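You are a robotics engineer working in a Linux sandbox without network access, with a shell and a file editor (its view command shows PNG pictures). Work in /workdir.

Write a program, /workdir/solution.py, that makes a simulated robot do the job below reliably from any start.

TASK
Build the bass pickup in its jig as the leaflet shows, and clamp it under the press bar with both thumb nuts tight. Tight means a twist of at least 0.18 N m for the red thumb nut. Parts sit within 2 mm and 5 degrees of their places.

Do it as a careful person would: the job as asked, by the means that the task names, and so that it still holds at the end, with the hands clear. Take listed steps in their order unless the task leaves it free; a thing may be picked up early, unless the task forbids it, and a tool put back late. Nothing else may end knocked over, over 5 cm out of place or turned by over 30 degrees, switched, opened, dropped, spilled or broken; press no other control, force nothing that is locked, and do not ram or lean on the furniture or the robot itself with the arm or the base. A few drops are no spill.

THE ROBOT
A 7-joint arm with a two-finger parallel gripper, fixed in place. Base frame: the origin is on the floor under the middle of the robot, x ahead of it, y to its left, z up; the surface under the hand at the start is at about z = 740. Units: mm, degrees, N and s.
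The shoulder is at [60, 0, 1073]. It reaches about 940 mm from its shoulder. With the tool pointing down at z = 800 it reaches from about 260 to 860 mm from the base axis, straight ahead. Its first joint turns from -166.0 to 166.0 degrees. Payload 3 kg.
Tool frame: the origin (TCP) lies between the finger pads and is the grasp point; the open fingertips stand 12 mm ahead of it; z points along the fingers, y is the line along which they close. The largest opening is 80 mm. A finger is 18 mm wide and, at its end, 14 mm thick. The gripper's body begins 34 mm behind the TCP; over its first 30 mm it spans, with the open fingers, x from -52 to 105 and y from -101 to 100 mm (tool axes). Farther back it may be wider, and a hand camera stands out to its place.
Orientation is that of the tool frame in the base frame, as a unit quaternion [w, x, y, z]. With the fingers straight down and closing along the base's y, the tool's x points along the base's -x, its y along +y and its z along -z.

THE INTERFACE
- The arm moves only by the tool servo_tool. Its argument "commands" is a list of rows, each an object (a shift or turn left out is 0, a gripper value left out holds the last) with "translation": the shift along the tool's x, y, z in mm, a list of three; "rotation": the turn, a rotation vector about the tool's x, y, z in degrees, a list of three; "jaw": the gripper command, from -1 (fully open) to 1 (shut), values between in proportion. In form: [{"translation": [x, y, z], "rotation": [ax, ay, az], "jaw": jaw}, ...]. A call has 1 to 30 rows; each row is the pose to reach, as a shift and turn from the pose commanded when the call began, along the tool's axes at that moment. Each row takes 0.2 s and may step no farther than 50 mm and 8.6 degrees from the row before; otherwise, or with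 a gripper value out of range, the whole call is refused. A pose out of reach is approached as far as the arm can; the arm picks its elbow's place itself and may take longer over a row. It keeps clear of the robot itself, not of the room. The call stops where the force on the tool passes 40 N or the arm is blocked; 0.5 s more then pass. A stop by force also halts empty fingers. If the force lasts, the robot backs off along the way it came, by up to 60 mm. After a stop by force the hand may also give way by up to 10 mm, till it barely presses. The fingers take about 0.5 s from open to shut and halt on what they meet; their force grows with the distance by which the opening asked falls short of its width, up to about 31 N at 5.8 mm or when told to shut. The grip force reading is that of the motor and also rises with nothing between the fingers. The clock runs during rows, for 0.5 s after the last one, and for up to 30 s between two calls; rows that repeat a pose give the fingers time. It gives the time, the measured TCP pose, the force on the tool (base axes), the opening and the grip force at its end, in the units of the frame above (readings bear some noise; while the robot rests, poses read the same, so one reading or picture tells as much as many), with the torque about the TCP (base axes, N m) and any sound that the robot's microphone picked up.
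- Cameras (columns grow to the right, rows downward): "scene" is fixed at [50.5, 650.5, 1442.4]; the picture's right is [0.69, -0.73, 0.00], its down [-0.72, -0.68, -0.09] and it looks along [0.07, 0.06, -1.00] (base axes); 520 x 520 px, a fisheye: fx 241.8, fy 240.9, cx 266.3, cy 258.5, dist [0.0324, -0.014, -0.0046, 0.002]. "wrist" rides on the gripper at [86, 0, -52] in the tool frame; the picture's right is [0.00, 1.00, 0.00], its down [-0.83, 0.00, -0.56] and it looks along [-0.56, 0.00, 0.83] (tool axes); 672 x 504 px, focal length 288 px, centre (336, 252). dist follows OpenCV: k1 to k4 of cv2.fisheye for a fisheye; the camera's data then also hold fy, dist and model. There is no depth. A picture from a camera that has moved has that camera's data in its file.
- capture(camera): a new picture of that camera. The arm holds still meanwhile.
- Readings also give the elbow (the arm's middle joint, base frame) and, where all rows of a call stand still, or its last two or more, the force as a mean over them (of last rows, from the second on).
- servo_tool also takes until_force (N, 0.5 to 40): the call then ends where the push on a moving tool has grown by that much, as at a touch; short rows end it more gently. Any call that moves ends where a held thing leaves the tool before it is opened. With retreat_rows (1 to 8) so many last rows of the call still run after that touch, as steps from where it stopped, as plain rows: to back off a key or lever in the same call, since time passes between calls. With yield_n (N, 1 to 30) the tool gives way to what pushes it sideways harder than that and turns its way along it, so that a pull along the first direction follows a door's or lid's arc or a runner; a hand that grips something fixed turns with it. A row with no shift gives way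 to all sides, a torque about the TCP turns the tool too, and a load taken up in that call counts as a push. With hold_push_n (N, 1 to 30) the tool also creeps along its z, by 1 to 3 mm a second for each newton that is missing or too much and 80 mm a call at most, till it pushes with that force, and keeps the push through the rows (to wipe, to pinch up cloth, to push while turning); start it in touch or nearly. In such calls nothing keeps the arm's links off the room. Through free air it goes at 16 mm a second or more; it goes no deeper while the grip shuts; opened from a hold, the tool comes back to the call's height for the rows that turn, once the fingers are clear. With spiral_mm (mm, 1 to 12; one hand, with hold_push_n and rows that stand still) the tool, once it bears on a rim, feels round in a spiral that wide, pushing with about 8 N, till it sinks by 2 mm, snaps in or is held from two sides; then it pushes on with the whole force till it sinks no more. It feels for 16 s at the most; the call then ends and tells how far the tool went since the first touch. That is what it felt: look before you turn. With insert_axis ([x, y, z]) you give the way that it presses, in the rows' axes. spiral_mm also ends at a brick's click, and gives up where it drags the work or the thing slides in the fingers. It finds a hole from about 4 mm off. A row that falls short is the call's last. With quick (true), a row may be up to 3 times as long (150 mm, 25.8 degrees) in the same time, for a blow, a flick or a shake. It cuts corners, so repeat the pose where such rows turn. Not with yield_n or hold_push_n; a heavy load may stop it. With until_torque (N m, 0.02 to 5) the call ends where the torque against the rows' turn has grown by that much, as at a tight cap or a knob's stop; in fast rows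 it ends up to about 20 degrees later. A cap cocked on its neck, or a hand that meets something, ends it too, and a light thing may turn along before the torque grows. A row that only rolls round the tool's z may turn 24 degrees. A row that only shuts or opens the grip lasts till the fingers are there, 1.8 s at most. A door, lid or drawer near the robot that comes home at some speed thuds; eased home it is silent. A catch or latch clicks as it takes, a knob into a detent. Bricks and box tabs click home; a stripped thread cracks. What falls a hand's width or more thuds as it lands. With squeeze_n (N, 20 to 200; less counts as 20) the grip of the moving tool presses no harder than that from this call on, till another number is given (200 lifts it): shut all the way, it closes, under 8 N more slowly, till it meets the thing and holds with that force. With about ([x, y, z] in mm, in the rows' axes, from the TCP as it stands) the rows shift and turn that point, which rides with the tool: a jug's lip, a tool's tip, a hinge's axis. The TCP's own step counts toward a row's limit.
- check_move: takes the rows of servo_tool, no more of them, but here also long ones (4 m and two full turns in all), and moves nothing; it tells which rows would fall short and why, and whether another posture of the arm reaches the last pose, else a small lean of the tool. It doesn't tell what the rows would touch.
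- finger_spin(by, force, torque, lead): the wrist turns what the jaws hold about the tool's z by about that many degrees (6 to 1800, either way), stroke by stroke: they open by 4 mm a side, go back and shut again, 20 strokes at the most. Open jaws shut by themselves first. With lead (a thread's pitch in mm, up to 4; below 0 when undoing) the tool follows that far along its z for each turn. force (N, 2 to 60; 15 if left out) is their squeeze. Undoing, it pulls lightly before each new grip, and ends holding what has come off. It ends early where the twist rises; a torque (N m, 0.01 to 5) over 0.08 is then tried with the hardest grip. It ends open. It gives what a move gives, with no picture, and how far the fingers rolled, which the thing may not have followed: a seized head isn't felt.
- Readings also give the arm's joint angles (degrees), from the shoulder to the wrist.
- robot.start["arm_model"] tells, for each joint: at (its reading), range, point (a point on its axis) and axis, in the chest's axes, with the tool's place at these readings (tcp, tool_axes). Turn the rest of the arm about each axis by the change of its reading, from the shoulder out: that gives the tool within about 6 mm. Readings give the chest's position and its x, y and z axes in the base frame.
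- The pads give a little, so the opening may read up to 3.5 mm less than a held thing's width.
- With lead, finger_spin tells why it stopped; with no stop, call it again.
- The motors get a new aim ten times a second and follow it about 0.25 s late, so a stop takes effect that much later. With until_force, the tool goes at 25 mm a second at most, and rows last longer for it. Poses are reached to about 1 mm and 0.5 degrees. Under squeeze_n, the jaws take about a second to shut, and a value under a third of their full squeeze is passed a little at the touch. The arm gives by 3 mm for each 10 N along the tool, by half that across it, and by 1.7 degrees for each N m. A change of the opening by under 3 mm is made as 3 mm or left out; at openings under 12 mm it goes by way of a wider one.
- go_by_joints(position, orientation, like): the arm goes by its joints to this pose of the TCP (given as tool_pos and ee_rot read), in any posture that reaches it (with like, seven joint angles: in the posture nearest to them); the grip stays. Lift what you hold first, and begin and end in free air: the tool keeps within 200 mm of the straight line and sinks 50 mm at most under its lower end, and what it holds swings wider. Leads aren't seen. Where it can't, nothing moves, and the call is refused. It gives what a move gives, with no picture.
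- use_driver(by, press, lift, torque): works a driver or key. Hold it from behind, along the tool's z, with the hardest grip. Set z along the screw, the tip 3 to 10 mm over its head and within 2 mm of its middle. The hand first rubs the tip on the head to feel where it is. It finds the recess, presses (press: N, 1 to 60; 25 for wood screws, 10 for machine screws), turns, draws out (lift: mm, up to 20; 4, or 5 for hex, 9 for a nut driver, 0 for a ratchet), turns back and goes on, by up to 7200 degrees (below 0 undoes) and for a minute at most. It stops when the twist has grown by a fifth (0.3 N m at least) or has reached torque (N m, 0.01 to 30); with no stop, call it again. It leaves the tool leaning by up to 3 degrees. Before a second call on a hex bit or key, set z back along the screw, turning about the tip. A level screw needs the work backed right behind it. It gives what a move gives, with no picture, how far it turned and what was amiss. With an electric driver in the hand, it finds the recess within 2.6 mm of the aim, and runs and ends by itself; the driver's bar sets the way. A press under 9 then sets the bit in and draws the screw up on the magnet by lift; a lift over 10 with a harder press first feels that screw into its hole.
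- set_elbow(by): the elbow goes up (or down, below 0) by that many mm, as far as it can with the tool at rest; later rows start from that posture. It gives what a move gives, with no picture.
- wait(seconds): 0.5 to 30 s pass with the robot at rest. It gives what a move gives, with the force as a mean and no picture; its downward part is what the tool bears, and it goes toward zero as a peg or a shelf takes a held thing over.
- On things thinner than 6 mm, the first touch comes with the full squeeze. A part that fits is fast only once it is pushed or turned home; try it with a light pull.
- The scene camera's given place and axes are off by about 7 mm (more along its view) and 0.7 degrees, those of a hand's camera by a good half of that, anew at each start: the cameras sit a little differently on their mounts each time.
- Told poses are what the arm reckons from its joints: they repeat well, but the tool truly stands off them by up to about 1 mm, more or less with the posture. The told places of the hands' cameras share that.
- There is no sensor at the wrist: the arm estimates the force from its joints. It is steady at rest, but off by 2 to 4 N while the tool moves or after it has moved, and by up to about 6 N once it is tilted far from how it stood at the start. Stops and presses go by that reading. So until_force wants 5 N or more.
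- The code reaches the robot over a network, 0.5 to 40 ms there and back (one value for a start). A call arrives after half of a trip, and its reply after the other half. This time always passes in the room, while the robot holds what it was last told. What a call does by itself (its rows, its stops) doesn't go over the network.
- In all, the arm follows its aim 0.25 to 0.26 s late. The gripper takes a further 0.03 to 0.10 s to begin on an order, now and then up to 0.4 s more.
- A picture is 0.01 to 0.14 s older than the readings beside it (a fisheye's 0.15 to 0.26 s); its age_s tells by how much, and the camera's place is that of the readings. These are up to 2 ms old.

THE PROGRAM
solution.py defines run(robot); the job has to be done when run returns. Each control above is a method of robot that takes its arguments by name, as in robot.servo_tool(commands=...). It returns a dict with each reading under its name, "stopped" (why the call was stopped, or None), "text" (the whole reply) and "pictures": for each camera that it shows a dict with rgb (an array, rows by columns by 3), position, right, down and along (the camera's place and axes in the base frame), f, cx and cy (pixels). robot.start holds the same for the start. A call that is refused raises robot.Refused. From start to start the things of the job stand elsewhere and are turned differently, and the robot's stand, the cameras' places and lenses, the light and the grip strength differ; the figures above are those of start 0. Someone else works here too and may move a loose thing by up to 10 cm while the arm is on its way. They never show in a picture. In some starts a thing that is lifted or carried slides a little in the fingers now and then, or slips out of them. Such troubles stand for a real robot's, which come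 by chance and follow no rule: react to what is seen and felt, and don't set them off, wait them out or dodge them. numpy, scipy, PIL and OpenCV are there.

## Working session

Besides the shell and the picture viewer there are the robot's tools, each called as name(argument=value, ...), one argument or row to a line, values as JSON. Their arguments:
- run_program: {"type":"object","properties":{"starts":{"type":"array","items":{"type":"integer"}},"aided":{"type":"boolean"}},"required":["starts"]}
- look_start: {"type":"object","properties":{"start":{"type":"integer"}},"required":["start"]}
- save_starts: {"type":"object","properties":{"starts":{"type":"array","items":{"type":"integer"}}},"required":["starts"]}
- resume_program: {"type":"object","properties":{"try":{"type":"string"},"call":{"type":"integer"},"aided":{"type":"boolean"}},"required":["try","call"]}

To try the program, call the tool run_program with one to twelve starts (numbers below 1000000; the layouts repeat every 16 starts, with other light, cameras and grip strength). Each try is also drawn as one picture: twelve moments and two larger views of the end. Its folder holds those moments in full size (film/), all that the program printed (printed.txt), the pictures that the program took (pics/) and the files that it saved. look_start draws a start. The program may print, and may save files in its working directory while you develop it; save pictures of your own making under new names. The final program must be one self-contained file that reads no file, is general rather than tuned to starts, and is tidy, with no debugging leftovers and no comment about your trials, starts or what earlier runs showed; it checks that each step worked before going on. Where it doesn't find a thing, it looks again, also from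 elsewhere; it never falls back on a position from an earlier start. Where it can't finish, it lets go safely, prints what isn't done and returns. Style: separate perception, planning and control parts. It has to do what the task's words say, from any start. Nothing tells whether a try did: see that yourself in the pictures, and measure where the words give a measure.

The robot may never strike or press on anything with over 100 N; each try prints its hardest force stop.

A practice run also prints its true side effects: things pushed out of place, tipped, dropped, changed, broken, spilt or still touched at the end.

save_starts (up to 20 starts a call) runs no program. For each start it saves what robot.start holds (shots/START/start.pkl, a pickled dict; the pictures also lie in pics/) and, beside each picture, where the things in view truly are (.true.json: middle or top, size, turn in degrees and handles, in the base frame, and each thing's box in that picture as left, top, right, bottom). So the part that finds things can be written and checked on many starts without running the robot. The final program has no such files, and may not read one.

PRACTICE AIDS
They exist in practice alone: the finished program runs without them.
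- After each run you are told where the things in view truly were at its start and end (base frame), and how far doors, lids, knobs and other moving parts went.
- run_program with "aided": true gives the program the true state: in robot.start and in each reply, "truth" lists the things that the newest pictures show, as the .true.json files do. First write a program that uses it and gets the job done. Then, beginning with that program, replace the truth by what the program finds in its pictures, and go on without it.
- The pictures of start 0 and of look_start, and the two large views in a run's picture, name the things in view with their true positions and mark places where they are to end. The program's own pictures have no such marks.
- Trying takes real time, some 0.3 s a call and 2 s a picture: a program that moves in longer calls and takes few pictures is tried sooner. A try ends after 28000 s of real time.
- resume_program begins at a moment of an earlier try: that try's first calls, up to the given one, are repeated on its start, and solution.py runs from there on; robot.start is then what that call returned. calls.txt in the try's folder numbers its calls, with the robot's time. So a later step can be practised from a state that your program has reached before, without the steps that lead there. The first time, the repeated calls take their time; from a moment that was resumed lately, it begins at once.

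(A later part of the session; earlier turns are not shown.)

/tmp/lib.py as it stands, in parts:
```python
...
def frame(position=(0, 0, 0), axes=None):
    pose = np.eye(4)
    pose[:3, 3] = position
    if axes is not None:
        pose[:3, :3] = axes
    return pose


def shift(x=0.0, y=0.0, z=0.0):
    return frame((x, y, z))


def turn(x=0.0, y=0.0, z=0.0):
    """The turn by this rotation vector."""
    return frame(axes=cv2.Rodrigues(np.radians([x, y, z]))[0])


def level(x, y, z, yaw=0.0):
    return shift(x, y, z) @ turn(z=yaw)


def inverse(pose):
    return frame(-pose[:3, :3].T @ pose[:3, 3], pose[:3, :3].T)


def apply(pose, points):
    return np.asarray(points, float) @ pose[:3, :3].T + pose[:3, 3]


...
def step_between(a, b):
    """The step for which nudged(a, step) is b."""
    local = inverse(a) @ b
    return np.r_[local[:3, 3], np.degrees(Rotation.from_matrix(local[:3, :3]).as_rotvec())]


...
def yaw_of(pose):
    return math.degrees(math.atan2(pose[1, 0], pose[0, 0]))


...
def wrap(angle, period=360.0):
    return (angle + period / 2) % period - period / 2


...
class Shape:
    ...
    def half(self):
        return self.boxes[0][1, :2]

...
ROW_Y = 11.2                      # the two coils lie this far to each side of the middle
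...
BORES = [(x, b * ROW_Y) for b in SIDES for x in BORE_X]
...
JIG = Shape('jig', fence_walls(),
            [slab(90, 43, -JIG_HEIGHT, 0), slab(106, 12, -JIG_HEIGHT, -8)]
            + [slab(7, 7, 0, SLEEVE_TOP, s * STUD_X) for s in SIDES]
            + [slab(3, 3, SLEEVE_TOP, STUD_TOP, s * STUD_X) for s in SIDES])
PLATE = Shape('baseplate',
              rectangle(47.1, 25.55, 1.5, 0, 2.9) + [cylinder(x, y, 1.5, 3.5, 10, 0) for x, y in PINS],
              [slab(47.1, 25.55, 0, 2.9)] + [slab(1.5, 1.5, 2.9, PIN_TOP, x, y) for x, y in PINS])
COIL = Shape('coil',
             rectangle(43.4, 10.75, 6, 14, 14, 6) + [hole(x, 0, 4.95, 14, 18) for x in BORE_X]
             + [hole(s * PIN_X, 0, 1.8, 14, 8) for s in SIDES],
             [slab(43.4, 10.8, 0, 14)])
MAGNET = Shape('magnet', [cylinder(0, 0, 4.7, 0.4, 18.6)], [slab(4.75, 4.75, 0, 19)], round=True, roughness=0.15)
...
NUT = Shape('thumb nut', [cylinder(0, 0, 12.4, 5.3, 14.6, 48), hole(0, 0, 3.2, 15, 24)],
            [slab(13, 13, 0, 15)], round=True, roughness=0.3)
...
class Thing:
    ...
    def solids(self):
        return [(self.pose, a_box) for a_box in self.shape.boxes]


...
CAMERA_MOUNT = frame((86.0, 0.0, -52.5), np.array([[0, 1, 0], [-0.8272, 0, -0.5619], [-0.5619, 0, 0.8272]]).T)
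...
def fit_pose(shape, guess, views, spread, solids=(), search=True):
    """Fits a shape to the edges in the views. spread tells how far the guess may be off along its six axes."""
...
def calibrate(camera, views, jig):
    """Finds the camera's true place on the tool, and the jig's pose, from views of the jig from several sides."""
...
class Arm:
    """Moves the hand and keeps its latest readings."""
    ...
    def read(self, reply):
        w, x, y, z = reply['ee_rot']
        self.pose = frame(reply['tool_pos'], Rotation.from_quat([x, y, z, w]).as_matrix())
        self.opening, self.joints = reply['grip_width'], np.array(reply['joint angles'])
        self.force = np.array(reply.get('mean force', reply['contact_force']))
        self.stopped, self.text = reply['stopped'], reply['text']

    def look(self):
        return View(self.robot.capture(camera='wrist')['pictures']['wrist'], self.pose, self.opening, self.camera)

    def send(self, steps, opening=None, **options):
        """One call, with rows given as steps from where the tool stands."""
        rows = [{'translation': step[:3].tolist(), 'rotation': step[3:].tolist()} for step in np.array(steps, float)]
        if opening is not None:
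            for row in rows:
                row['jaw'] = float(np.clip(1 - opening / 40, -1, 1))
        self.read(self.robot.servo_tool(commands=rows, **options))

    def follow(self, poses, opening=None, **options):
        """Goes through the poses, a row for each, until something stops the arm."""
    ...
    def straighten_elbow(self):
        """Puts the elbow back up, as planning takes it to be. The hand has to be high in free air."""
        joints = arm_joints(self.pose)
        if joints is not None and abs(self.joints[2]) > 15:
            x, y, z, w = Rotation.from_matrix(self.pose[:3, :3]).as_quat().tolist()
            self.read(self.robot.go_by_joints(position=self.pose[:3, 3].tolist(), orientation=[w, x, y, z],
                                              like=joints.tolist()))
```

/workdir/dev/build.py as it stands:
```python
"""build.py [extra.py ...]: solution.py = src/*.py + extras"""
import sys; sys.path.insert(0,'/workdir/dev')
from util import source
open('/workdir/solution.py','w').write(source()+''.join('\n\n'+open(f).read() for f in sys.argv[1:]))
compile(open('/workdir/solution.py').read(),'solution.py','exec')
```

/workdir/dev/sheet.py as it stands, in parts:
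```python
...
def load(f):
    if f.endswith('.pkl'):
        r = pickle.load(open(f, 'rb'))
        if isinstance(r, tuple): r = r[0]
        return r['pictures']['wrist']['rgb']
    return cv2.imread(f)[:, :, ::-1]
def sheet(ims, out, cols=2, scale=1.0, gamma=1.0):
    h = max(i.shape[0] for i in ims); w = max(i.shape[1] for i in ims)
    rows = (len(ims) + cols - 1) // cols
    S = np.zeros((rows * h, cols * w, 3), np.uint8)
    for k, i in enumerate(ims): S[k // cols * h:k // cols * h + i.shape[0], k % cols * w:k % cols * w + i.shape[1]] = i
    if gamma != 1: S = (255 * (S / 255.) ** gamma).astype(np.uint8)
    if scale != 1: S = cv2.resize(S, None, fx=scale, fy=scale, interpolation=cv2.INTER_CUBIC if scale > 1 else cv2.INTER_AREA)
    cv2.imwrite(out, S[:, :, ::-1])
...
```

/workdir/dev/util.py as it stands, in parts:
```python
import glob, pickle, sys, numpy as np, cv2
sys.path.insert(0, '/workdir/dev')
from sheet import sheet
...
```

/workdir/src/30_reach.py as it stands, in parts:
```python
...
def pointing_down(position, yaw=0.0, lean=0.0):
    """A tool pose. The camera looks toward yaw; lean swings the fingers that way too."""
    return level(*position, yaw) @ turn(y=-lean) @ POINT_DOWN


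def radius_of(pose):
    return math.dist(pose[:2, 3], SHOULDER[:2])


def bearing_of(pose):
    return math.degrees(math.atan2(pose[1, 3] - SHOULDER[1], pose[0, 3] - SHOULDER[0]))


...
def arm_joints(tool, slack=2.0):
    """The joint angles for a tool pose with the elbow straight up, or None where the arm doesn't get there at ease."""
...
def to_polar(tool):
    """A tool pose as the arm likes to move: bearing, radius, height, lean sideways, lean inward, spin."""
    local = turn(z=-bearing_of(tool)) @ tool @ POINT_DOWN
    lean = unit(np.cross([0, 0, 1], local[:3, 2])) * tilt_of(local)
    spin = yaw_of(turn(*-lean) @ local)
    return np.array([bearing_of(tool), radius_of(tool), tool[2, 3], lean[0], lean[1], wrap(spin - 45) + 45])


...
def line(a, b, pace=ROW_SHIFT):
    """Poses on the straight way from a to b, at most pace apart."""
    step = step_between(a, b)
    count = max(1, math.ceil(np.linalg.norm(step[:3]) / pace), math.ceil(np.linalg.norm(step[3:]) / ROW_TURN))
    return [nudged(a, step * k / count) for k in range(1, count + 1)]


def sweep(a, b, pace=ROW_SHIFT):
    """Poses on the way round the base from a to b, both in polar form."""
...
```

run_program(
  starts=[8,9,10,11,12,13,14,15],
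)

```text
start 8: the program ran to its end; ended at 47 s after 33 calls; force stops 0; side effects: none; picture: runs/006_start8/film.png
truly, at the start (base frame, mm): brass baseplate middle [492.0, 286.0, 746.0], turned 14.0 degrees; wound coil middle [744.0, 399.0, 747.0], turned 98.0 degrees; wound coil middle [512.0, 464.0, 747.0], turned 152.0 degrees; rod magnet middle [526.0, 135.0, 749.0], turned 28.0 degrees; rod magnet middle [723.0, 251.0, 749.0], turned 98.0 degrees; rod magnet middle [517.0, -49.0, 749.0], turned 178.0 degrees; rod magnet middle [678.0, -34.0, 749.0], turned 158.0 degrees; rod magnet middle [603.0, -16.0, 749.0], turned -65.0 degrees; rod magnet middle [511.0, 19.0, 749.0], turned 110.0 degrees; rod magnet middle [725.0, 189.0, 749.0], turned 41.0 degrees; pickup cover shell middle [466.0, 564.0, 748.0], turned 31.0 degrees; press bar middle [790.0, -79.0, 746.0], turned 87.0 degrees; red thumb nut middle [584.0, 235.0, 747.0], turned 124.0 degrees; red thumb nut middle [475.0, 113.0, 747.0], turned -9.0 degrees; magnet holder middle [610.0, 125.0, 748.0], turned -90.0 degrees
truly, at the end (base frame, mm): brass baseplate middle [492.0, 286.0, 746.0], turned 14.0 degrees; wound coil middle [744.0, 399.0, 747.0], turned 98.0 degrees; wound coil middle [512.0, 464.0, 747.0], turned 152.0 degrees; rod magnet middle [723.0, 251.0, 749.0], turned 98.0 degrees; rod magnet middle [517.0, -49.0, 749.0], turned 178.0 degrees; rod magnet middle [678.0, -34.0, 749.0], turned 158.0 degrees; rod magnet middle [725.0, 189.0, 749.0], turned 41.0 degrees; pickup cover shell middle [466.0, 564.0, 748.0], turned 31.0 degrees; press bar middle [790.0, -79.0, 746.0], turned 87.0 degrees

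start 9: the program ran to its end; ended at 43 s after 32 calls; force stops 0; side effects: none; picture: runs/006_start9/film.png
truly, at the start (base frame, mm): brass baseplate middle [598.0, 457.0, 753.0], turned -125.0 degrees; wound coil middle [750.0, 540.0, 747.0], turned 88.0 degrees; wound coil middle [452.0, 469.0, 747.0], turned -24.0 degrees; rod magnet middle [579.0, -39.0, 749.0], turned -50.0 degrees; rod magnet middle [469.0, 61.0, 749.0], turned 159.0 degrees; rod magnet middle [717.0, 209.0, 749.0], turned 142.0 degrees; rod magnet middle [514.0, 10.0, 749.0], turned 155.0 degrees; rod magnet middle [510.0, 168.0, 749.0], turned -159.0 degrees; rod magnet middle [742.0, 360.0, 749.0], turned 81.0 degrees; rod magnet middle [734.0, 63.0, 749.0], turned 131.0 degrees; rod magnet middle [550.0, 292.0, 749.0], turned -175.0 degrees; pickup cover shell middle [639.0, 633.0, 748.0], turned -49.0 degrees; press bar middle [789.0, -5.0, 746.0], turned 167.0 degrees; red thumb nut middle [518.0, 236.0, 747.0], turned -84.0 degrees; red thumb nut middle [709.0, -91.0, 747.0], turned -141.0 degrees; magnet holder middle [610.0, 75.0, 748.0], turned -90.0 degrees
truly, at the end (base frame, mm): brass baseplate middle [598.0, 457.0, 753.0], turned -125.0 degrees; wound coil middle [750.0, 540.0, 747.0], turned 88.0 degrees; wound coil middle [452.0, 469.0, 747.0], turned -24.0 degrees; rod magnet middle [579.0, -39.0, 749.0], turned -50.0 degrees; rod magnet middle [717.0, 209.0, 749.0], turned 142.0 degrees; rod magnet middle [734.0, 63.0, 749.0], turned 131.0 degrees; rod magnet middle [550.0, 292.0, 749.0], turned -175.0 degrees; pickup cover shell middle [639.0, 633.0, 748.0], turned -49.0 degrees; press bar middle [789.0, -5.0, 746.0], turned 167.0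 degrees; red thumb nut middle [518.0, 236.0, 747.0], turned -84.0 degrees; red thumb nut middle [709.0, -91.0, 747.0], turned -141.0 degrees

start 10: the program ran to its end; ended at 43 s after 32 calls; force stops 0; side effects: none; picture: runs/006_start10/film.png
truly, at the start (base frame, mm): brass baseplate middle [714.0, 426.0, 746.0], turned -30.0 degrees; wound coil middle [697.0, 304.0, 747.0], turned -173.0 degrees; wound coil middle [732.0, 234.0, 747.0], turned -38.0 degrees; rod magnet middle [741.0, -103.0, 749.0], turned 27.0 degrees; rod magnet middle [633.0, -243.0, 749.0], turned 23.0 degrees; rod magnet middle [559.0, 138.0, 749.0], turned -42.0 degrees; rod magnet middle [674.0, -44.0, 749.0], turned 55.0 degrees; rod magnet middle [830.0, -164.0, 749.0], turned 77.0 degrees; rod magnet middle [472.0, 178.0, 749.0], turned -48.0 degrees; rod magnet middle [544.0, 24.0, 749.0], turned 139.0 degrees; rod magnet middle [406.0, -103.0, 749.0], turned 67.0 degrees; pickup cover shell middle [569.0, 434.0, 748.0], turned -143.0 degrees; press bar middle [810.0, -241.0, 746.0], turned -9.0 degrees; red thumb nut middle [446.0, -282.0, 747.0], turned 177.0 degrees; red thumb nut middle [750.0, 10.0, 747.0], turned -13.0 degrees; magnet holder middle [610.0, -125.0, 748.0], turned -90.0 degrees
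truly, at the end (base frame, mm): brass baseplate middle [714.0, 426.0, 746.0], turned -30.0 degrees; wound coil middle [697.0, 304.0, 747.0], turned -173.0 degrees; wound coil middle [732.0, 234.0, 747.0], turned -38.0 degrees; rod magnet middle [741.0, -103.0, 749.0], turned 27.0 degrees; rod magnet middle [633.0, -243.0, 749.0], turned 23.0 degrees; rod magnet middle [559.0, 138.0, 749.0], turned -42.0 degrees; rod magnet middle [674.0, -44.0, 749.0], turned 55.0 degrees; rod magnet middle [830.0, -164.0, 749.0], turned 77.0 degrees; rod magnet middle [406.0, -103.0, 749.0], turned 67.0 degrees; pickup cover shell middle [569.0, 434.0, 748.0], turned -143.0 degrees; press bar middle [810.0, -241.0, 746.0], turned -9.0 degrees; red thumb nut middle [446.0, -282.0, 747.0], turned 177.0 degrees; red thumb nut middle [750.0, 10.0, 747.0], turned -13.0 degrees; magnet holder middle [610.0, -125.0, 748.0], turned -90.0 degrees

start 11: the program ran to its end; ended at 43 s after 32 calls; force stops 0; side effects: none; picture: runs/006_start11/film.png
truly, at the start (base frame, mm): brass baseplate middle [763.0, 479.0, 746.0], turned -60.0 degrees; wound coil middle [733.0, 246.0, 747.0], turned -36.0 degrees; wound coil middle [615.0, 504.0, 747.0], turned 87.0 degrees; rod magnet middle [814.0, -208.0, 749.0], turned 163.0 degrees; rod magnet middle [680.0, -186.0, 749.0], turned -65.0 degrees; rod magnet middle [541.0, -16.0, 749.0], turned 38.0 degrees; rod magnet middle [615.0, -125.0, 749.0], turned 64.0 degrees; rod magnet middle [747.0, 0.0, 749.0], turned -67.0 degrees; rod magnet middle [697.0, 109.0, 749.0], turned 111.0 degrees; rod magnet middle [466.0, -102.0, 749.0], turned 98.0 degrees; rod magnet middle [733.0, 124.0, 749.0], turned 37.0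 degrees; pickup cover shell middle [525.0, 229.0, 748.0], turned 124.0 degrees; press bar middle [701.0, 5.0, 746.0], turned -92.0 degrees; red thumb nut middle [442.0, 174.0, 747.0], turned 8.0 degrees; red thumb nut middle [426.0, -24.0, 747.0], turned 143.0 degrees; magnet holder middle [610.0, -25.0, 748.0], turned -90.0 degrees
truly, at the end (base frame, mm): brass baseplate middle [763.0, 479.0, 746.0], turned -60.0 degrees; wound coil middle [733.0, 246.0, 747.0], turned -36.0 degrees; wound coil middle [615.0, 504.0, 747.0], turned 87.0 degrees; rod magnet middle [814.0, -208.0, 749.0], turned 163.0 degrees; rod magnet middle [680.0, -186.0, 749.0], turned -65.0 degrees; rod magnet middle [541.0, -16.0, 749.0], turned 38.0 degrees; rod magnet middle [615.0, -125.0, 749.0], turned 64.0 degrees; rod magnet middle [747.0, 0.0, 749.0], turned -67.0 degrees; rod magnet middle [697.0, 109.0, 749.0], turned 111.0 degrees; rod magnet middle [466.0, -102.0, 749.0], turned 98.0 degrees; rod magnet middle [733.0, 124.0, 749.0], turned 37.0 degrees; pickup cover shell middle [525.0, 229.0, 748.0], turned 124.0 degrees; press bar middle [701.0, 5.0, 746.0], turned -92.0 degrees; red thumb nut middle [442.0, 174.0, 747.0], turned 8.0 degrees; red thumb nut middle [426.0, -24.0, 747.0], turned 143.0 degrees

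start 12: the program ran to its end; ended at 43 s after 32 calls; force stops 0; side effects: none; picture: runs/006_start12/film.png
truly, at the start (base frame, mm): brass baseplate middle [570.0, 385.0, 754.0], turned -180.0 degrees; wound coil middle [550.0, 217.0, 747.0], turned -75.0 degrees; wound coil middle [747.0, 521.0, 747.0], turned 47.0 degrees; rod magnet middle [563.0, 285.0, 749.0], turned -78.0 degrees; rod magnet middle [689.0, 78.0, 749.0], turned -162.0 degrees; rod magnet middle [698.0, -172.0, 749.0], turned -172.0 degrees; rod magnet middle [733.0, 294.0, 749.0], turned 33.0 degrees; rod magnet middle [673.0, -116.0, 749.0], turned -20.0 degrees; rod magnet middle [765.0, 273.0, 749.0], turned 32.0 degrees; pickup cover shell middle [502.0, 592.0, 748.0], turned 41.0 degrees; press bar middle [747.0, 91.0, 746.0], turned -93.0 degrees; red thumb nut middle [530.0, 136.0, 747.0], turned -40.0 degrees; red thumb nut middle [455.0, 142.0, 747.0], turned 117.0 degrees; plate rest middle [597.0, 431.0, 745.0], turned -96.0 degrees
truly, at the end (base frame, mm): brass baseplate middle [570.0, 385.0, 754.0], turned -180.0 degrees; wound coil middle [550.0, 217.0, 747.0], turned -75.0 degrees; rod magnet middle [723.0, 248.0, 749.0], turned -52.0 degrees; rod magnet middle [563.0, 285.0, 749.0], turned -78.0 degrees; rod magnet middle [689.0, 78.0, 749.0], turned -162.0 degrees; rod magnet middle [698.0, -172.0, 749.0], turned -172.0 degrees; rod magnet middle [733.0, 294.0, 749.0], turned 33.0 degrees; rod magnet middle [673.0, -116.0, 749.0], turned -20.0 degrees; rod magnet middle [420.0, -43.0, 749.0], turned -28.0 degrees; pickup cover shell middle [502.0, 592.0, 748.0], turned 41.0 degrees; press bar middle [747.0, 91.0, 746.0], turned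 -93.0 degrees; red thumb nut middle [530.0, 136.0, 747.0], turned -40.0 degrees; red thumb nut middle [455.0, 142.0, 747.0], turned 117.0 degrees

start 13: the program ran to its end; ended at 43 s after 32 calls; force stops 0; side effects: none; picture: runs/006_start13/film.png
truly, at the start (base frame, mm): brass baseplate middle [411.0, 568.0, 746.0], turned 79.0 degrees; wound coil middle [718.0, 408.0, 747.0], turned -89.0 degrees; wound coil middle [514.0, 429.0, 747.0], turned 172.0 degrees; rod magnet middle [442.0, 148.0, 749.0], turned -145.0 degrees; rod magnet middle [539.0, 296.0, 749.0], turned -176.0 degrees; rod magnet middle [445.0, 212.0, 749.0], turned -53.0 degrees; rod magnet middle [499.0, 114.0, 749.0], turned -109.0 degrees; rod magnet middle [754.0, 176.0, 749.0], turned 121.0 degrees; rod magnet middle [515.0, 164.0, 749.0], turned 169.0 degrees; rod magnet middle [643.0, -42.0, 749.0], turned 3.0 degrees; pickup cover shell middle [677.0, 556.0, 748.0], turned -157.0 degrees; press bar middle [700.0, 179.0, 746.0], turned -83.0 degrees; red thumb nut middle [708.0, 312.0, 747.0], turned -179.0 degrees; red thumb nut middle [676.0, 35.0, 747.0], turned -58.0 degrees
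truly, at the end (base frame, mm): brass baseplate middle [411.0, 568.0, 746.0], turned 79.0 degrees; wound coil middle [718.0, 408.0, 747.0], turned -89.0 degrees; wound coil middle [514.0, 429.0, 747.0], turned 172.0 degrees; rod magnet middle [445.0, 212.0, 749.0], turned -53.0 degrees; rod magnet middle [752.0, 59.0, 749.0], turned 171.0 degrees; rod magnet middle [754.0, 176.0, 749.0], turned 121.0 degrees; rod magnet middle [643.0, -42.0, 749.0], turned 3.0 degrees; pickup cover shell middle [677.0, 556.0, 748.0], turned -157.0 degrees; press bar middle [700.0, 179.0, 746.0], turned -83.0 degrees; red thumb nut middle [708.0, 312.0, 747.0], turned -179.0 degrees; red thumb nut middle [676.0, 35.0, 747.0], turned -58.0 degrees

start 14: the program ran to its end; ended at 43 s after 32 calls; force stops 0; side effects: none; picture: runs/006_start14/film.png
truly, at the start (base frame, mm): brass baseplate middle [266.0, 463.0, 752.0], turned -117.0 degrees; wound coil middle [393.0, 680.0, 747.0], turned -38.0 degrees; wound coil middle [410.0, 447.0, 747.0], turned 27.0 degrees; rod magnet middle [499.0, 647.0, 749.0], turned 105.0 degrees; rod magnet middle [421.0, 531.0, 749.0], turned 173.0 degrees; rod magnet middle [724.0, 373.0, 749.0], turned -51.0 degrees; rod magnet middle [729.0, 266.0, 749.0], turned -24.0 degrees; rod magnet middle [759.0, 422.0, 749.0], turned 173.0 degrees; rod magnet middle [561.0, 622.0, 749.0], turned -168.0 degrees; rod magnet middle [797.0, 313.0, 749.0], turned 131.0 degrees; rod magnet middle [444.0, 415.0, 749.0], turned 78.0 degrees; pickup cover shell middle [277.0, 771.0, 748.0], turned 114.0 degrees; press bar middle [577.0, 271.0, 746.0], turned -27.0 degrees; red thumb nut middle [520.0, 399.0, 747.0], turned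 -38.0 degrees; red thumb nut middle [856.0, 389.0, 747.0], turned -5.0 degrees; magnet holder middle [661.0, 343.0, 748.0], turned -45.0 degrees
truly, at the end (base frame, mm): brass baseplate middle [266.0, 463.0, 752.0], turned -117.0 degrees; wound coil middle [393.0, 680.0, 747.0], turned -38.0 degrees; wound coil middle [410.0, 447.0, 747.0], turned 27.0 degrees; rod magnet middle [724.0, 373.0, 749.0], turned -51.0 degrees; rod magnet middle [729.0, 266.0, 749.0], turned -24.0 degrees; rod magnet middle [561.0, 622.0, 749.0], turned -168.0 degrees; pickup cover shell middle [277.0, 771.0, 748.0], turned 114.0 degrees; press bar middle [577.0, 271.0, 746.0], turned -27.0 degrees; red thumb nut middle [520.0, 399.0, 747.0], turned -38.0 degrees

start 15: the program ran to its end; ended at 42 s after 32 calls; force stops 0; side effects: none; picture: runs/006_start15/film.png
truly, at the start (base frame, mm): brass baseplate middle [500.0, 82.0, 746.0], turned -37.0 degrees; wound coil middle [491.0, 240.0, 747.0], turned 93.0 degrees; wound coil middle [678.0, 427.0, 747.0], turned -67.0 degrees; rod magnet middle [715.0, 277.0, 749.0], turned -130.0 degrees; rod magnet middle [722.0, -194.0, 749.0], turned -17.0 degrees; rod magnet middle [637.0, -143.0, 749.0], turned -160.0 degrees; rod magnet middle [552.0, -230.0, 749.0], turned 125.0 degrees; rod magnet middle [588.0, 310.0, 749.0], turned -134.0 degrees; rod magnet middle [733.0, -114.0, 749.0], turned 21.0 degrees; rod magnet middle [797.0, 255.0, 749.0], turned -14.0 degrees; rod magnet middle [708.0, 33.0, 749.0], turned -129.0 degrees; pickup cover shell middle [470.0, 484.0, 748.0], turned -147.0 degrees; press bar middle [832.0, -116.0, 746.0], turned -93.0 degrees; red thumb nut middle [708.0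, 87.0, 747.0], turned 46.0 degrees; red thumb nut middle [756.0, -74.0, 747.0], turned 41.0 degrees; magnet holder middle [610.0, -25.0, 748.0], turned -90.0 degrees
truly, at the end (base frame, mm): brass baseplate middle [500.0, 82.0, 746.0], turned -37.0 degrees; wound coil middle [491.0, 240.0, 747.0], turned 93.0 degrees; wound coil middle [678.0, 427.0, 747.0], turned -67.0 degrees; rod magnet middle [715.0, 277.0, 749.0], turned -130.0 degrees; rod magnet middle [722.0, -194.0, 749.0], turned -17.0 degrees; rod magnet middle [637.0, -143.0, 749.0], turned -160.0 degrees; rod magnet middle [552.0, -230.0, 749.0], turned 125.0 degrees; rod magnet middle [588.0, 310.0, 749.0], turned -134.0 degrees; rod magnet middle [733.0, -114.0, 749.0], turned 21.0 degrees; rod magnet middle [708.0, 33.0, 749.0], turned -129.0 degrees; pickup cover shell middle [470.0, 484.0, 748.0], turned -147.0 degrees; press bar middle [832.0, -116.0, 746.0], turned -93.0 degrees; red thumb nut middle [708.0, 87.0, 747.0], turned 46.0 degrees; red thumb nut middle [756.0, -74.0, 747.0], turned 41.0 degrees
```

View /workdir/view/a.png

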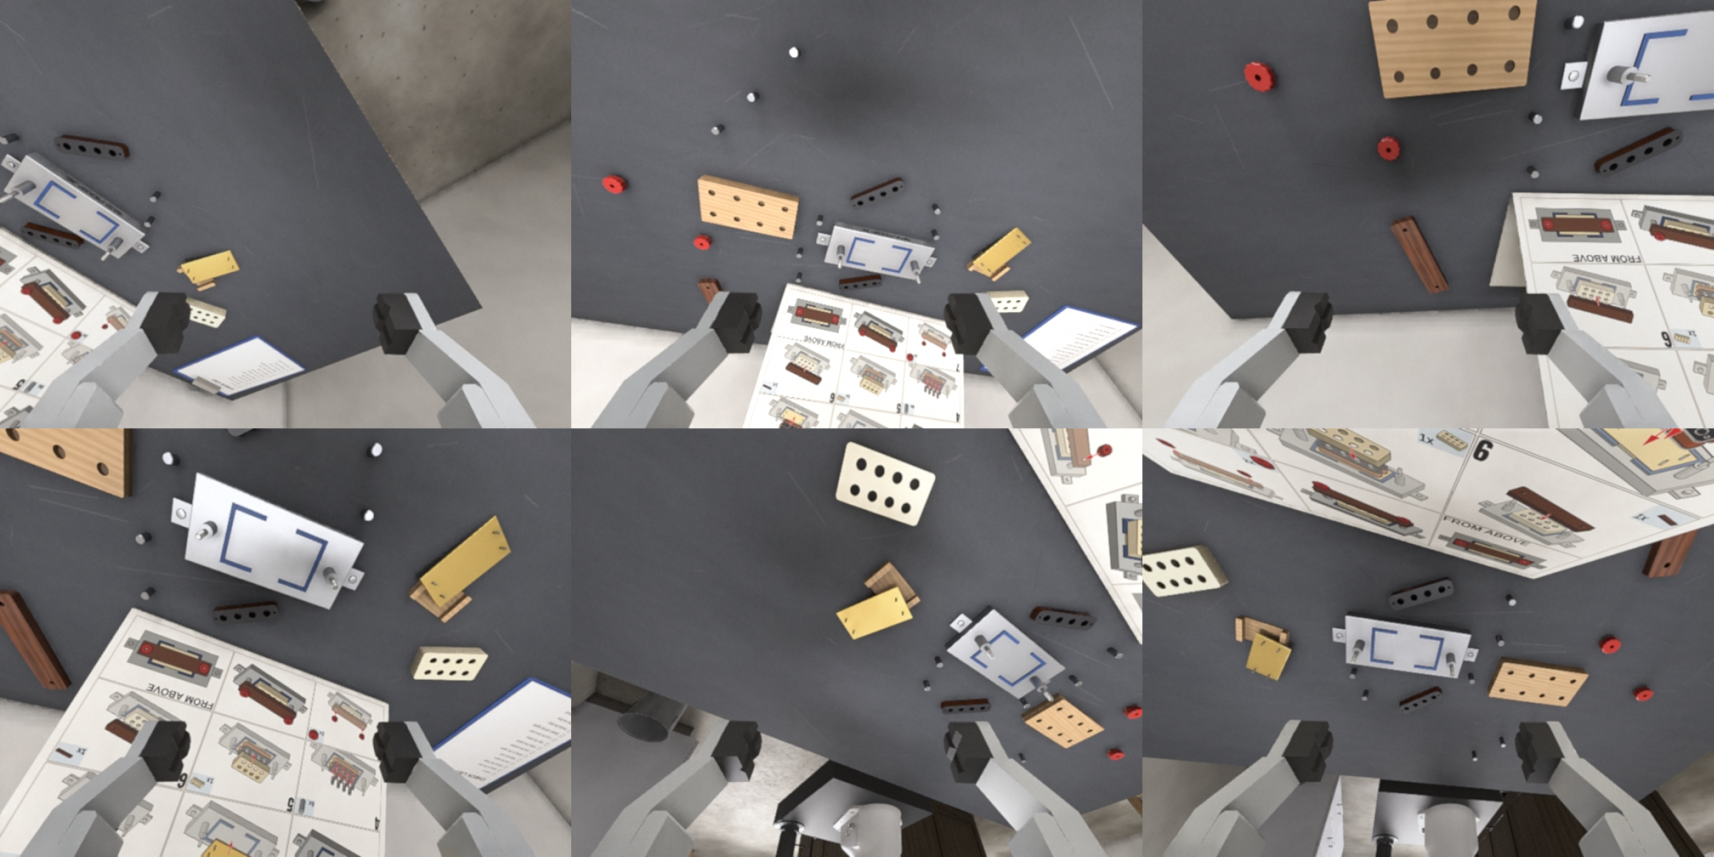

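```bash
cd /workdir && python3 - <<'E'
s=open('src/30_reach.py').read()
s=s.replace('''def radius_of(pose):''','''def looking_at(point, yaw, lean, away):
    """The tool pose that has this point in the middle of the picture, that far from the camera."""
    tool = pointing_down((0, 0, 0), yaw, lean)
    return shift(*(point - apply(tool @ CAMERA_MOUNT, (0, 0, away)))) @ tool


def radius_of(pose):''')
open('src/30_reach.py','w').write(s)
E
cat > dev/xlib.py <<'E'
import pickle
np.set_printoptions(precision=2, suppress=True, linewidth=200)
def keep(view, name, **extra):
    pickle.dump(dict(rgb=view.image.astype(np.uint8), f=view.focal, cx=view.centre[0]+.5, cy=view.centre[1]+.5, tool=view.tool, opening=view.opening, mount=view.camera.mount, **extra), open(f'v_{name}.pkl', 'wb'))
    return view
def fly(arm, goal, opening=None, z=860, pace=40):
    a, b = to_polar(arm.pose), to_polar(goal)
    up, over = a.copy(), b.copy(); up[2] = max(a[2], z); over[2] = max(b[2], z)
    path = sweep(a, up, pace) + sweep(up, over, pace) + sweep(over, b, pace)
    arm.follow(path + [goal], opening)
    if arm.stopped: print('FLY STOP', arm.stopped)
def settle(arm, goal, tol=0.3, tries=4):
    for k in range(tries):
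        e = step_between(arm.pose, goal)
        if np.linalg.norm(e[:3]) < tol and np.linalg.norm(e[3:]) < 0.3: break
        arm.follow(line(arm.pose, goal, 20) + [goal])
    return k
def cal(arm, jig):
    b = bearing_of(jig); views = []
    for k, (yaw, lean, away) in enumerate([(0, 0, 160), (0, -28, 190), (-70, -10, 170), (90, 0, 170), (180, 0, 160), (170, 20, 200)]):
        pose = looking_at(jig[:3, 3], b + yaw, lean, away)
        if arm_joints(pose) is None: print('skip', yaw, lean); continue
        fly(arm, pose, 80, z=840); views.append(keep(arm.look(), f'cal{k}'))
    jig = calibrate(arm.camera, views, jig)
    print('mount', arm.camera.mount[:3, 3], 'jig', jig[:3, 3], yaw_of(jig))
    return jig
def good_yaw(position, yaw, period=180):
    b = bearing_of(frame(position))
    return b + 45 + wrap(yaw - b - 45, period)
E
cat > dev/x1.py <<'E'
MAGNET.walls[0].contrast = (0, 0, 0)
def spread_of(shape, xy, z=0.2, tilt=0.0, yaw=0.0): return (xy, xy, z, tilt, tilt, 0 if shape.round else yaw)
def pick(arm, name, shape, guess, tip, yaw=None):
    yaw = good_yaw(guess[:3, 3], yaw_of(guess)) if yaw is None else yaw
    pose = level(*guess[:3, 3], yaw)
    width = 2 * shape.half[1]
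    fly(arm, pointing_down(pose[:3, 3] + [0, 0, 75], yaw), 80)
    v = keep(arm.look(), name + '_a')
    f = fit_pose(shape, pose, [v], spread_of(shape, 1.0, yaw=1)); pose = f.pose
    grasp = pointing_down(pose[:3, 3] + [0, 0, tip + 12], yaw if shape.round else yaw_of(pose))
    pre = shift(z=6) @ grasp
    arm.follow(line(arm.pose, pre, 20) + [pre], min(80, width + 14))
    n = settle(arm, grasp)
    v = keep(arm.look(), name + '_b')
    g = fit_pose(shape, pose, [v], spread_of(shape, 0.6, yaw=0.5))
    before = arm.pose
    arm.send([np.zeros(6)] * 3, 0)
    print(name, 'q %.2f %.2f' % (f.quality, g.quality), 'a-guess', pose[:3, 3] - guess[:3, 3], 'b-a', step_between(pose, g.pose), 'settle', n, 'open', arm.opening, 'moved', step_between(before, arm.pose)[:3], 'F', arm.force)
    hold = inverse(arm.pose) @ g.pose
    keep(arm.look(), name + '_c')
    up = shift(z=25) @ arm.pose
    arm.follow(line(arm.pose, up, 10) + [up])
    v = keep(arm.look(), name + '_d', hold=hold)
    h = fit_pose(shape, arm.pose @ hold, [v], (0.7, 0.7, 0.3, 1, 1, 0 if shape.round else 1))
    print('   in hand q %.2f' % h.quality, step_between(arm.pose @ hold, h.pose), 'hold', (inverse(arm.pose) @ h.pose)[:3, 3], 'open', arm.opening)
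    return inverse(arm.pose) @ h.pose
def place(arm, name, shape, hold, jig, seat, entry, stop, built):
    if abs(wrap(yaw_of(jig @ seat) - good_yaw(jig[:3, 3], yaw_of(jig)))) > 90: seat = seat @ turn(z=180)
    hover = shift(z=entry + 2 - seat[2, 3]) @ seat
    fly(arm, shift(z=8) @ jig @ hover @ inverse(hold), pace=25)
    settle(arm, jig @ hover @ inverse(hold), 0.5, 2)
    for k in range(5):
        v = keep(arm.look(), f'{name}_h{k}', hold=hold)
        own = [s for t in built for s in t.solids()] + Thing(JIG, jig).solids()[2:]
        j = fit_pose(JIG, jig, [v], (0.7, 0.7, 0.7, 0.1, 0.1, 0.3), own + Thing(shape, arm.pose @ hold).solids(), search=False)
        h = fit_pose(shape, arm.pose @ hold, [v], (0.5, 0.5, 0.3, 0.5, 0.5, 0 if shape.round else 0.5), search=False)
        e = step_between(h.pose, j.pose @ hover)
        print('   hover jq %.2f/%.2f' % (j.quality, j.share), step_between(jig, j.pose)[[0, 1, 2, 5]], 'hq %.2f' % h.quality, step_between(arm.pose @ hold, h.pose)[:3], 'err', e)
        if np.hypot(*e[:2]) < 0.25 and (shape.round or abs(e[5]) < 0.2) or k == 4: break
        goal = j.pose @ hover @ inverse(h.pose) @ arm.pose
        arm.follow([goal, goal])
    way = (inverse(j.pose) @ h.pose)[2, 3] - stop
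    start = arm.pose
    arm.follow(line(start, shift(z=-way) @ start, 1.0), until_force=6)
    print('   down', round(way, 2), step_between(start, arm.pose), 'stop', (arm.stopped or '')[:30], arm.force)
    keep(arm.look(), name + '_i')
    if shape is NUT: return
    arm.send([np.zeros(6)] * 3, arm.opening + 8)
    keep(arm.look(), name + '_r')
    up = shift(z=60) @ arm.pose
    arm.follow(line(arm.pose, up, 10) + [up])
    arm.follow([up, up], 80)
    v = keep(arm.look(), name + '_s')
    f = fit_pose(shape, jig @ seat, [v], (1, 1, 1.5, 1, 1, 0 if shape.round else 1))
    print('   seated q %.2f' % f.quality, step_between(jig @ seat, f.pose))
    built.append(Thing(shape, jig @ seat))
def run(robot):
    arm = Arm(robot); arm.straighten_elbow()
    jig = cal(arm, level(645, 350, 756.4, 90)); built = []
    hold = pick(arm, 'plate', PLATE, level(492, 286, 740, 14), 0.9)
    place(arm, 'plate', PLATE, hold, jig, shift(), 2.25, -1.5, built)
    hold = pick(arm, 'coil0', COIL, level(744, 399, 740, 98), 8)
    place(arm, 'coil0', COIL, hold, jig, shift(0, ROW_Y, 2.9), 12, 1.5, built)
    hold = pick(arm, 'coil1', COIL, level(512, 464, 740, 152), 9.5)
    place(arm, 'coil1', COIL, hold, jig, shift(0, -ROW_Y, 2.9), 12, 6, built)
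    for k, (x, y) in enumerate([(526, 135), (723, 251), (517, -49)]):
        hold = pick(arm, f'mag{k}', MAGNET, level(x, y, 740), 11, 90)
        place(arm, f'mag{k}', MAGNET, hold, jig, shift(*BORES[k], 2.9), 16.9, 11, built)
E
python3 dev/build.py dev/xlib.py dev/x1.py
```

```text
(no output)
```

run_program(
  starts=[8],
)

```text
start 8: the program ran to its end; ended at 181 s after 180 calls; force stops 0; side effects: none; picture: runs/007_start8/film.png
truly, at the start (base frame, mm): brass baseplate middle [492.0, 286.0, 746.0], turned 14.0 degrees; wound coil middle [744.0, 399.0, 747.0], turned 98.0 degrees; wound coil middle [512.0, 464.0, 747.0], turned 152.0 degrees; rod magnet middle [526.0, 135.0, 749.0], turned 28.0 degrees; rod magnet middle [723.0, 251.0, 749.0], turned 98.0 degrees; rod magnet middle [517.0, -49.0, 749.0], turned 178.0 degrees; rod magnet middle [678.0, -34.0, 749.0], turned 158.0 degrees; rod magnet middle [603.0, -16.0, 749.0], turned -65.0 degrees; rod magnet middle [511.0, 19.0, 749.0], turned 110.0 degrees; rod magnet middle [725.0, 189.0, 749.0], turned 41.0 degrees; pickup cover shell middle [466.0, 564.0, 748.0], turned 31.0 degrees; press bar middle [790.0, -79.0, 746.0], turned 87.0 degrees; red thumb nut middle [584.0, 235.0, 747.0], turned 124.0 degrees; red thumb nut middle [475.0, 113.0, 747.0], turned -9.0 degrees; magnet holder middle [610.0, 125.0, 748.0], turned -90.0 degrees
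truly, at the end (base frame, mm): brass baseplate middle [645.0, 351.0, 762.0], turned 90.0 degrees; wound coil middle [634.0, 351.0, 766.0], turned 90.0 degrees; wound coil middle [656.0, 351.0, 766.0], turned 90.0 degrees; rod magnet middle [634.0, 323.0, 768.0], turned 35.0 degrees; rod magnet middle [634.0, 342.0, 768.0], turned 99.0 degrees; rod magnet middle [634.0, 361.0, 768.0], turned 178.0 degrees; rod magnet middle [498.0, 370.0, 749.0], turned -165.0 degrees; pickup cover shell middle [466.0, 564.0, 748.0], turned 31.0 degrees; press bar middle [790.0, -79.0, 746.0], turned 87.0 degrees; plate rest middle [585.0, 550.0, 745.0], turned -90.0 degrees; magnet holder middle [610.0, 125.0, 748.0], turned -90.0 degrees; pickup leaflet middle [907.0, 419.0, 873.0], turned -85.0 degrees
d in row 9: the force on [-0.7  0.6  1.3]
   seated q 0.90 [ 0.18 -0.21 -0.25  0.16  0.14  0.02]
mag0 q 0.69 0.65 a-guess [-0.95 -0.68 -0.04] b-a [-0.42  0.03 -0.08 -0.   -0.    0.  ] settle 2 open 8.4 moved [-0.  -0.  -0.2] F [-0.13  1.05  0.67]
   in hand q 0.55 [ 0.19  0.04  0.03  0.02 -0.11  0.  ] hold [ 0.14  0.15 23.29] open 8.4
   hover jq 0.99/0.25 [-0.23  0.06 -0.19  0.04] hq 0.46 [ 0.1  -0.02  0.04] err [-0.54  0.25 -0.84 -0.01  0.15 -0.18]
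   hover jq 0.99/0.25 [-0.07  0.21 -0.03  0.08] hq 0.52 [ 0.05 -0.05  0.03] err [ 0.45  0.38  0.03  0.16 -0.34  0.35]
   hover jq 0.93/0.25 [-0.14  0.03 -0.15  0.  ] hq 0.49 [0.05 0.01 0.03] err [ 0.09 -0.8   0.   -0.01  0.15 -0.22]
   hover jq 0.92/0.25 [-0.03  0.16 -0.17  0.01] hq 0.47 [ 0.07 -0.08  0.04] err [-0.01  0.23  0.07 -0.01  0.14 -0.21]
   down 7.82 [ 0.5  -0.19  1.6   0.    0.    0.  ] stop stopped in row 5: the force on [0.6 0.1 0.5]
   seated q 0.67 [ 0.2  -0.03  0.23  0.05 -0.2   0.  ]
mag1 q 0.70 0.65 a-guess [-1.49 -0.23 -0.02] b-a [-0.85  0.24 -0.15 -0.   -0.    0.  ] settle 3 open 8.4 moved [0.1 0.  0.1] F [1.79 0.66 0.74]
   in hand q 0.73 [ 0.92 -0.13  0.23 -0.06  0.71  0.  ] hold [-0.84  0.36 22.84] open 8.4
   hover jq 0.99/0.28 [0.07 0.15 0.09 0.1 ] hq 0.70 [ 0.02 -0.03  0.03] err [-0.25  0.17 -0.32  0.07  0.01  0.37]
   hover jq 0.93/0.28 [0.06 0.06 0.04 0.07] hq 0.69 [0.04 0.   0.03] err [-0.17  0.15 -0.47  0.08  0.03 -0.15]
   down 8.37 [ 0.33 -0.37  8.7   0.    0.    0.  ] stop  [ 1.1 -0.4  0.4]
   seated q 0.64 [ 0.25 -0.47  0.4   0.22 -0.17 -0.  ]
mag2 q 0.67 0.69 a-guess [-0.66 -1.03 -0.05] b-a [-0.64 -0.02 -0.12  0.   -0.    0.  ] settle 3 open 8.0 moved [-0.1  0.   0. ] F [1.07 0.93 0.41]
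   in hand q 0.76 [ 1.06 -0.29  0.24 -0.1   0.68  0.  ] hold [-0.29  0.39 22.92] open 8.0
   hover jq 0.90/0.38 [-0.05 -0.04 -0.09 -0.01] hq 0.74 [ 0.04 -0.05  0.03] err [-0.59  0.11  0.2   0.04 -0.07  0.26]
   hover jq 0.94/0.34 [-0.09  0.12 -0.14 -0.02] hq 0.75 [ 0.04 -0.03  0.04] err [ 0.47  0.26  0.04  0.03 -0.07  0.24]
   hover jq 0.94/0.34 [-0.14  0.1  -0.08  0.01] hq 0.76 [ 0.05 -0.03  0.04] err [ 0.41  0.23  0.19  0.04 -0.06 -0.28]
   hover jq 0.95/0.38 [ 0.04 -0.08  0.01  0.02] hq 0.77 [ 0.06 -0.04  0.03] err [-0.61  0.06  0.3   0.04 -0.05 -0.28]
   hover jq 0.95/0.39 [-0.08  0.06  0.1  -0.04] hq 0.76 [ 0.05 -0.04  0.03] err [-0.58  0.07 -0.72 -0.04 -0.13  0.23]
   down 8.62 [0.9  0.15 8.59 0.   0.   0.  ] stop  [-0.8  0.1  0.5]
   seated q 0.62 [ 0.05 -0.09 -0.11 -0.02 -0.06 -0.  ]
```

```bash
cd /workdir && head -28 runs/007_start8/printed.txt | cut -c1-190; cat > dev/show.py <<'E'
"""show.py run names... [-r x0,y0,x1,y1] [-s scale] [-c cols]"""
import sys; sys.path.insert(0,'/workdir/dev')
from util import *
import argparse
ap = argparse.ArgumentParser(); ap.add_argument('run'); ap.add_argument('f', nargs='+'); ap.add_argument('-c', type=int, default=3); ap.add_argument('-s', type=float, default=1); ap.add_argument('-g', type=float, default=0.8); ap.add_argument('-r', default='0,0,672,504')
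a = ap.parse_args(); x0, y0, x1, y1 = map(int, a.r.split(','))
ims=[]
for n in a.f:
    im = np.ascontiguousarray(pickle.load(open(glob.glob(f'/workdir/runs/{a.run}*/v_{n}.pkl')[0],'rb'))['rgb'][y0:y1, x0:x1]); cv2.putText(im, n, (2, 10), 0, 0.35, (255, 255, 0), 1, cv2.LINE_AA); ims.append(im)
sheet(ims, '/workdir/view/a.png', a.c, a.s, a.g)
E
python3 dev/show.py 007 plate_d plate_h0 coil1_h0 mag1_b mag1_d mag1_h1 -r 186,170,486,504 -s 1.6
```

```text
skip 0 -28
skip 170 20
mount [ 85.68   3.08 -53.3 ] jig [643.65 350.84 755.2 ] 90.26779833905397
plate q 0.51 0.59 a-guess [-0.75  0.2  -0.07] b-a [-0.87 -0.37 -0.1  -0.   -0.    0.13] settle 1 open 50.0 moved [0.19 0.05 0.  ] F [0.08 0.77 0.9 ]
   in hand q 0.72 [-0.38  0.66 -0.39 -0.04  0.81  0.06] hold [ 1.23  0.09 13.26] open 50.0
   hover jq 0.86/0.34 [-0.29  0.06 -0.36 -0.02] hq 0.62 [ 0.12  0.12 -0.16] err [-0.78  0.52 -0.18  0.01 -0.12  0.07]
   hover jq 0.89/0.34 [-0.13 -0.04 -0.06 -0.01] hq 0.58 [ 0.14  0.1  -0.19] err [ 0.46 -0.06 -0.35  0.04 -0.09  0.07]
   hover jq 0.85/0.34 [-0.09 -0.06 -0.08 -0.02] hq 0.61 [ 0.12  0.12 -0.16] err [ 0.42 -0.1   0.09  0.01 -0.11  0.08]
   hover jq 0.86/0.34 [-0.08 -0.15 -0.16  0.06] hq 0.61 [ 0.11  0.12 -0.17] err [-0.17  0.46  0.12 -0.2   0.01 -0.34]
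   hover jq 0.89/0.34 [-0.06  0.13  0.08  0.02] hq 0.60 [ 0.13  0.11 -0.19] err [ 0.02 -0.3  -0.02 -0.36  0.03  0.1 ]
   down 5.77 [-0.15 -0.52  4.4   0.24  0.24  0.16] stop stopped in row 6: the force on [ 0.4  0.1 -0.2]
   seated q 0.97 [ 0.66  0.11 -1.33  0.25 -0.15 -0.18]
coil0 q 0.82 0.84 a-guess [-0.92  0.12 -0.14] b-a [-0.31 -0.22 -0.44  0.    0.   -0.14] settle 3 open 20.8 moved [-0.38 -0.15  0.5 ] F [1.21 0.24 1.02]
   in hand q 0.87 [ 0.27  0.83 -0.16  0.19  0.33  0.25] hold [ 0.52  0.18 20.73] open 20.8
   hover jq 0.84/0.27 [-0.19  0.09 -0.3  -0.  ] hq 0.91 [ 0.16  0.04 -0.11] err [ 0.09  0.46  0.04 -0.17  0.39  0.44]
   hover jq 0.90/0.26 [-0.14  0.09  0.04 -0.02] hq 0.90 [ 0.16  0.05 -0.11] err [ 0.25 -0.52  0.18 -0.1  -0.19 -0.04]
   hover jq 0.79/0.28 [-0.15  0.15 -0.07 -0.02] hq 0.90 [ 0.16  0.06 -0.11] err [-0.26  0.04  0.06 -0.09 -0.18 -0.04]
   hover jq 0.90/0.28 [-0.12  0.15 -0.09 -0.01] hq 0.90 [ 0.18  0.06 -0.12] err [-0.16  0.11  0.16 -0.18  0.38 -0.03]
   down 12.34 [-0.17 -0.33 10.51  0.08  0.24 -0.  ] stop  [0.1 0.5 1.1]
   seated q 0.89 [ 0.51 -0.4  -0.39  0.14  0.24 -0.16]
coil1 q 0.88 0.77 a-guess [-0.61  0.35 -0.13] b-a [-0.56 -0.12 -0.44  0.    0.    0.1 ] settle 3 open 20.8 moved [ 0.09 -0.05  0.3 ] F [1.25 0.58 1.28]
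   in hand q 0.92 [ 0.18  0.07 -0.16  0.2   0.28  0.04] hold [ 0.23  0.24 21.93] open 20.8
   hover jq 0.99/0.26 [-0.09 -0.16 -0.18 -0.03] hq 0.89 [ 0.14  0.02 -0.1 ] err [-0.42  0.25 -0.35 -0.06 -0.15  0.07]
   hover jq 0.99/0.26 [-0.1  -0.19 -0.14 -0.03] hq 0.89 [ 0.13  0.03 -0.11] err [-0.42  0.21 -0.3  -0.08 -0.14  0.08]
   hover jq 0.99/0.28 [-0.   -0.05 -0.14  0.01] hq 0.88 [ 0.16  0.02 -0.13] err [ 0.76 -0.54  0.22 -0.08  0.35  0.13]
   hover jq 0.99/0.27 [ 0.02  0.13 -0.14 -0.03] hq 0.91 [ 0.15  0.04 -0.12] err [-0.32  0.32  0.4  -0.08 -0.14  0.07]
   hover jq 0.99/0.27 [-0.23 -0.09  0.15  0.  ] hq 0.90 [ 0.13  0.02 -0.1 ] err [-0.25  0.32 -0.52 -0.08 -0.15  0.1 ]
   down 8.52 [0.5  0.14 7.   0.   0.   0.  ] stop stopped in row 9: the force on [-0.7  0.6  1.3]
```

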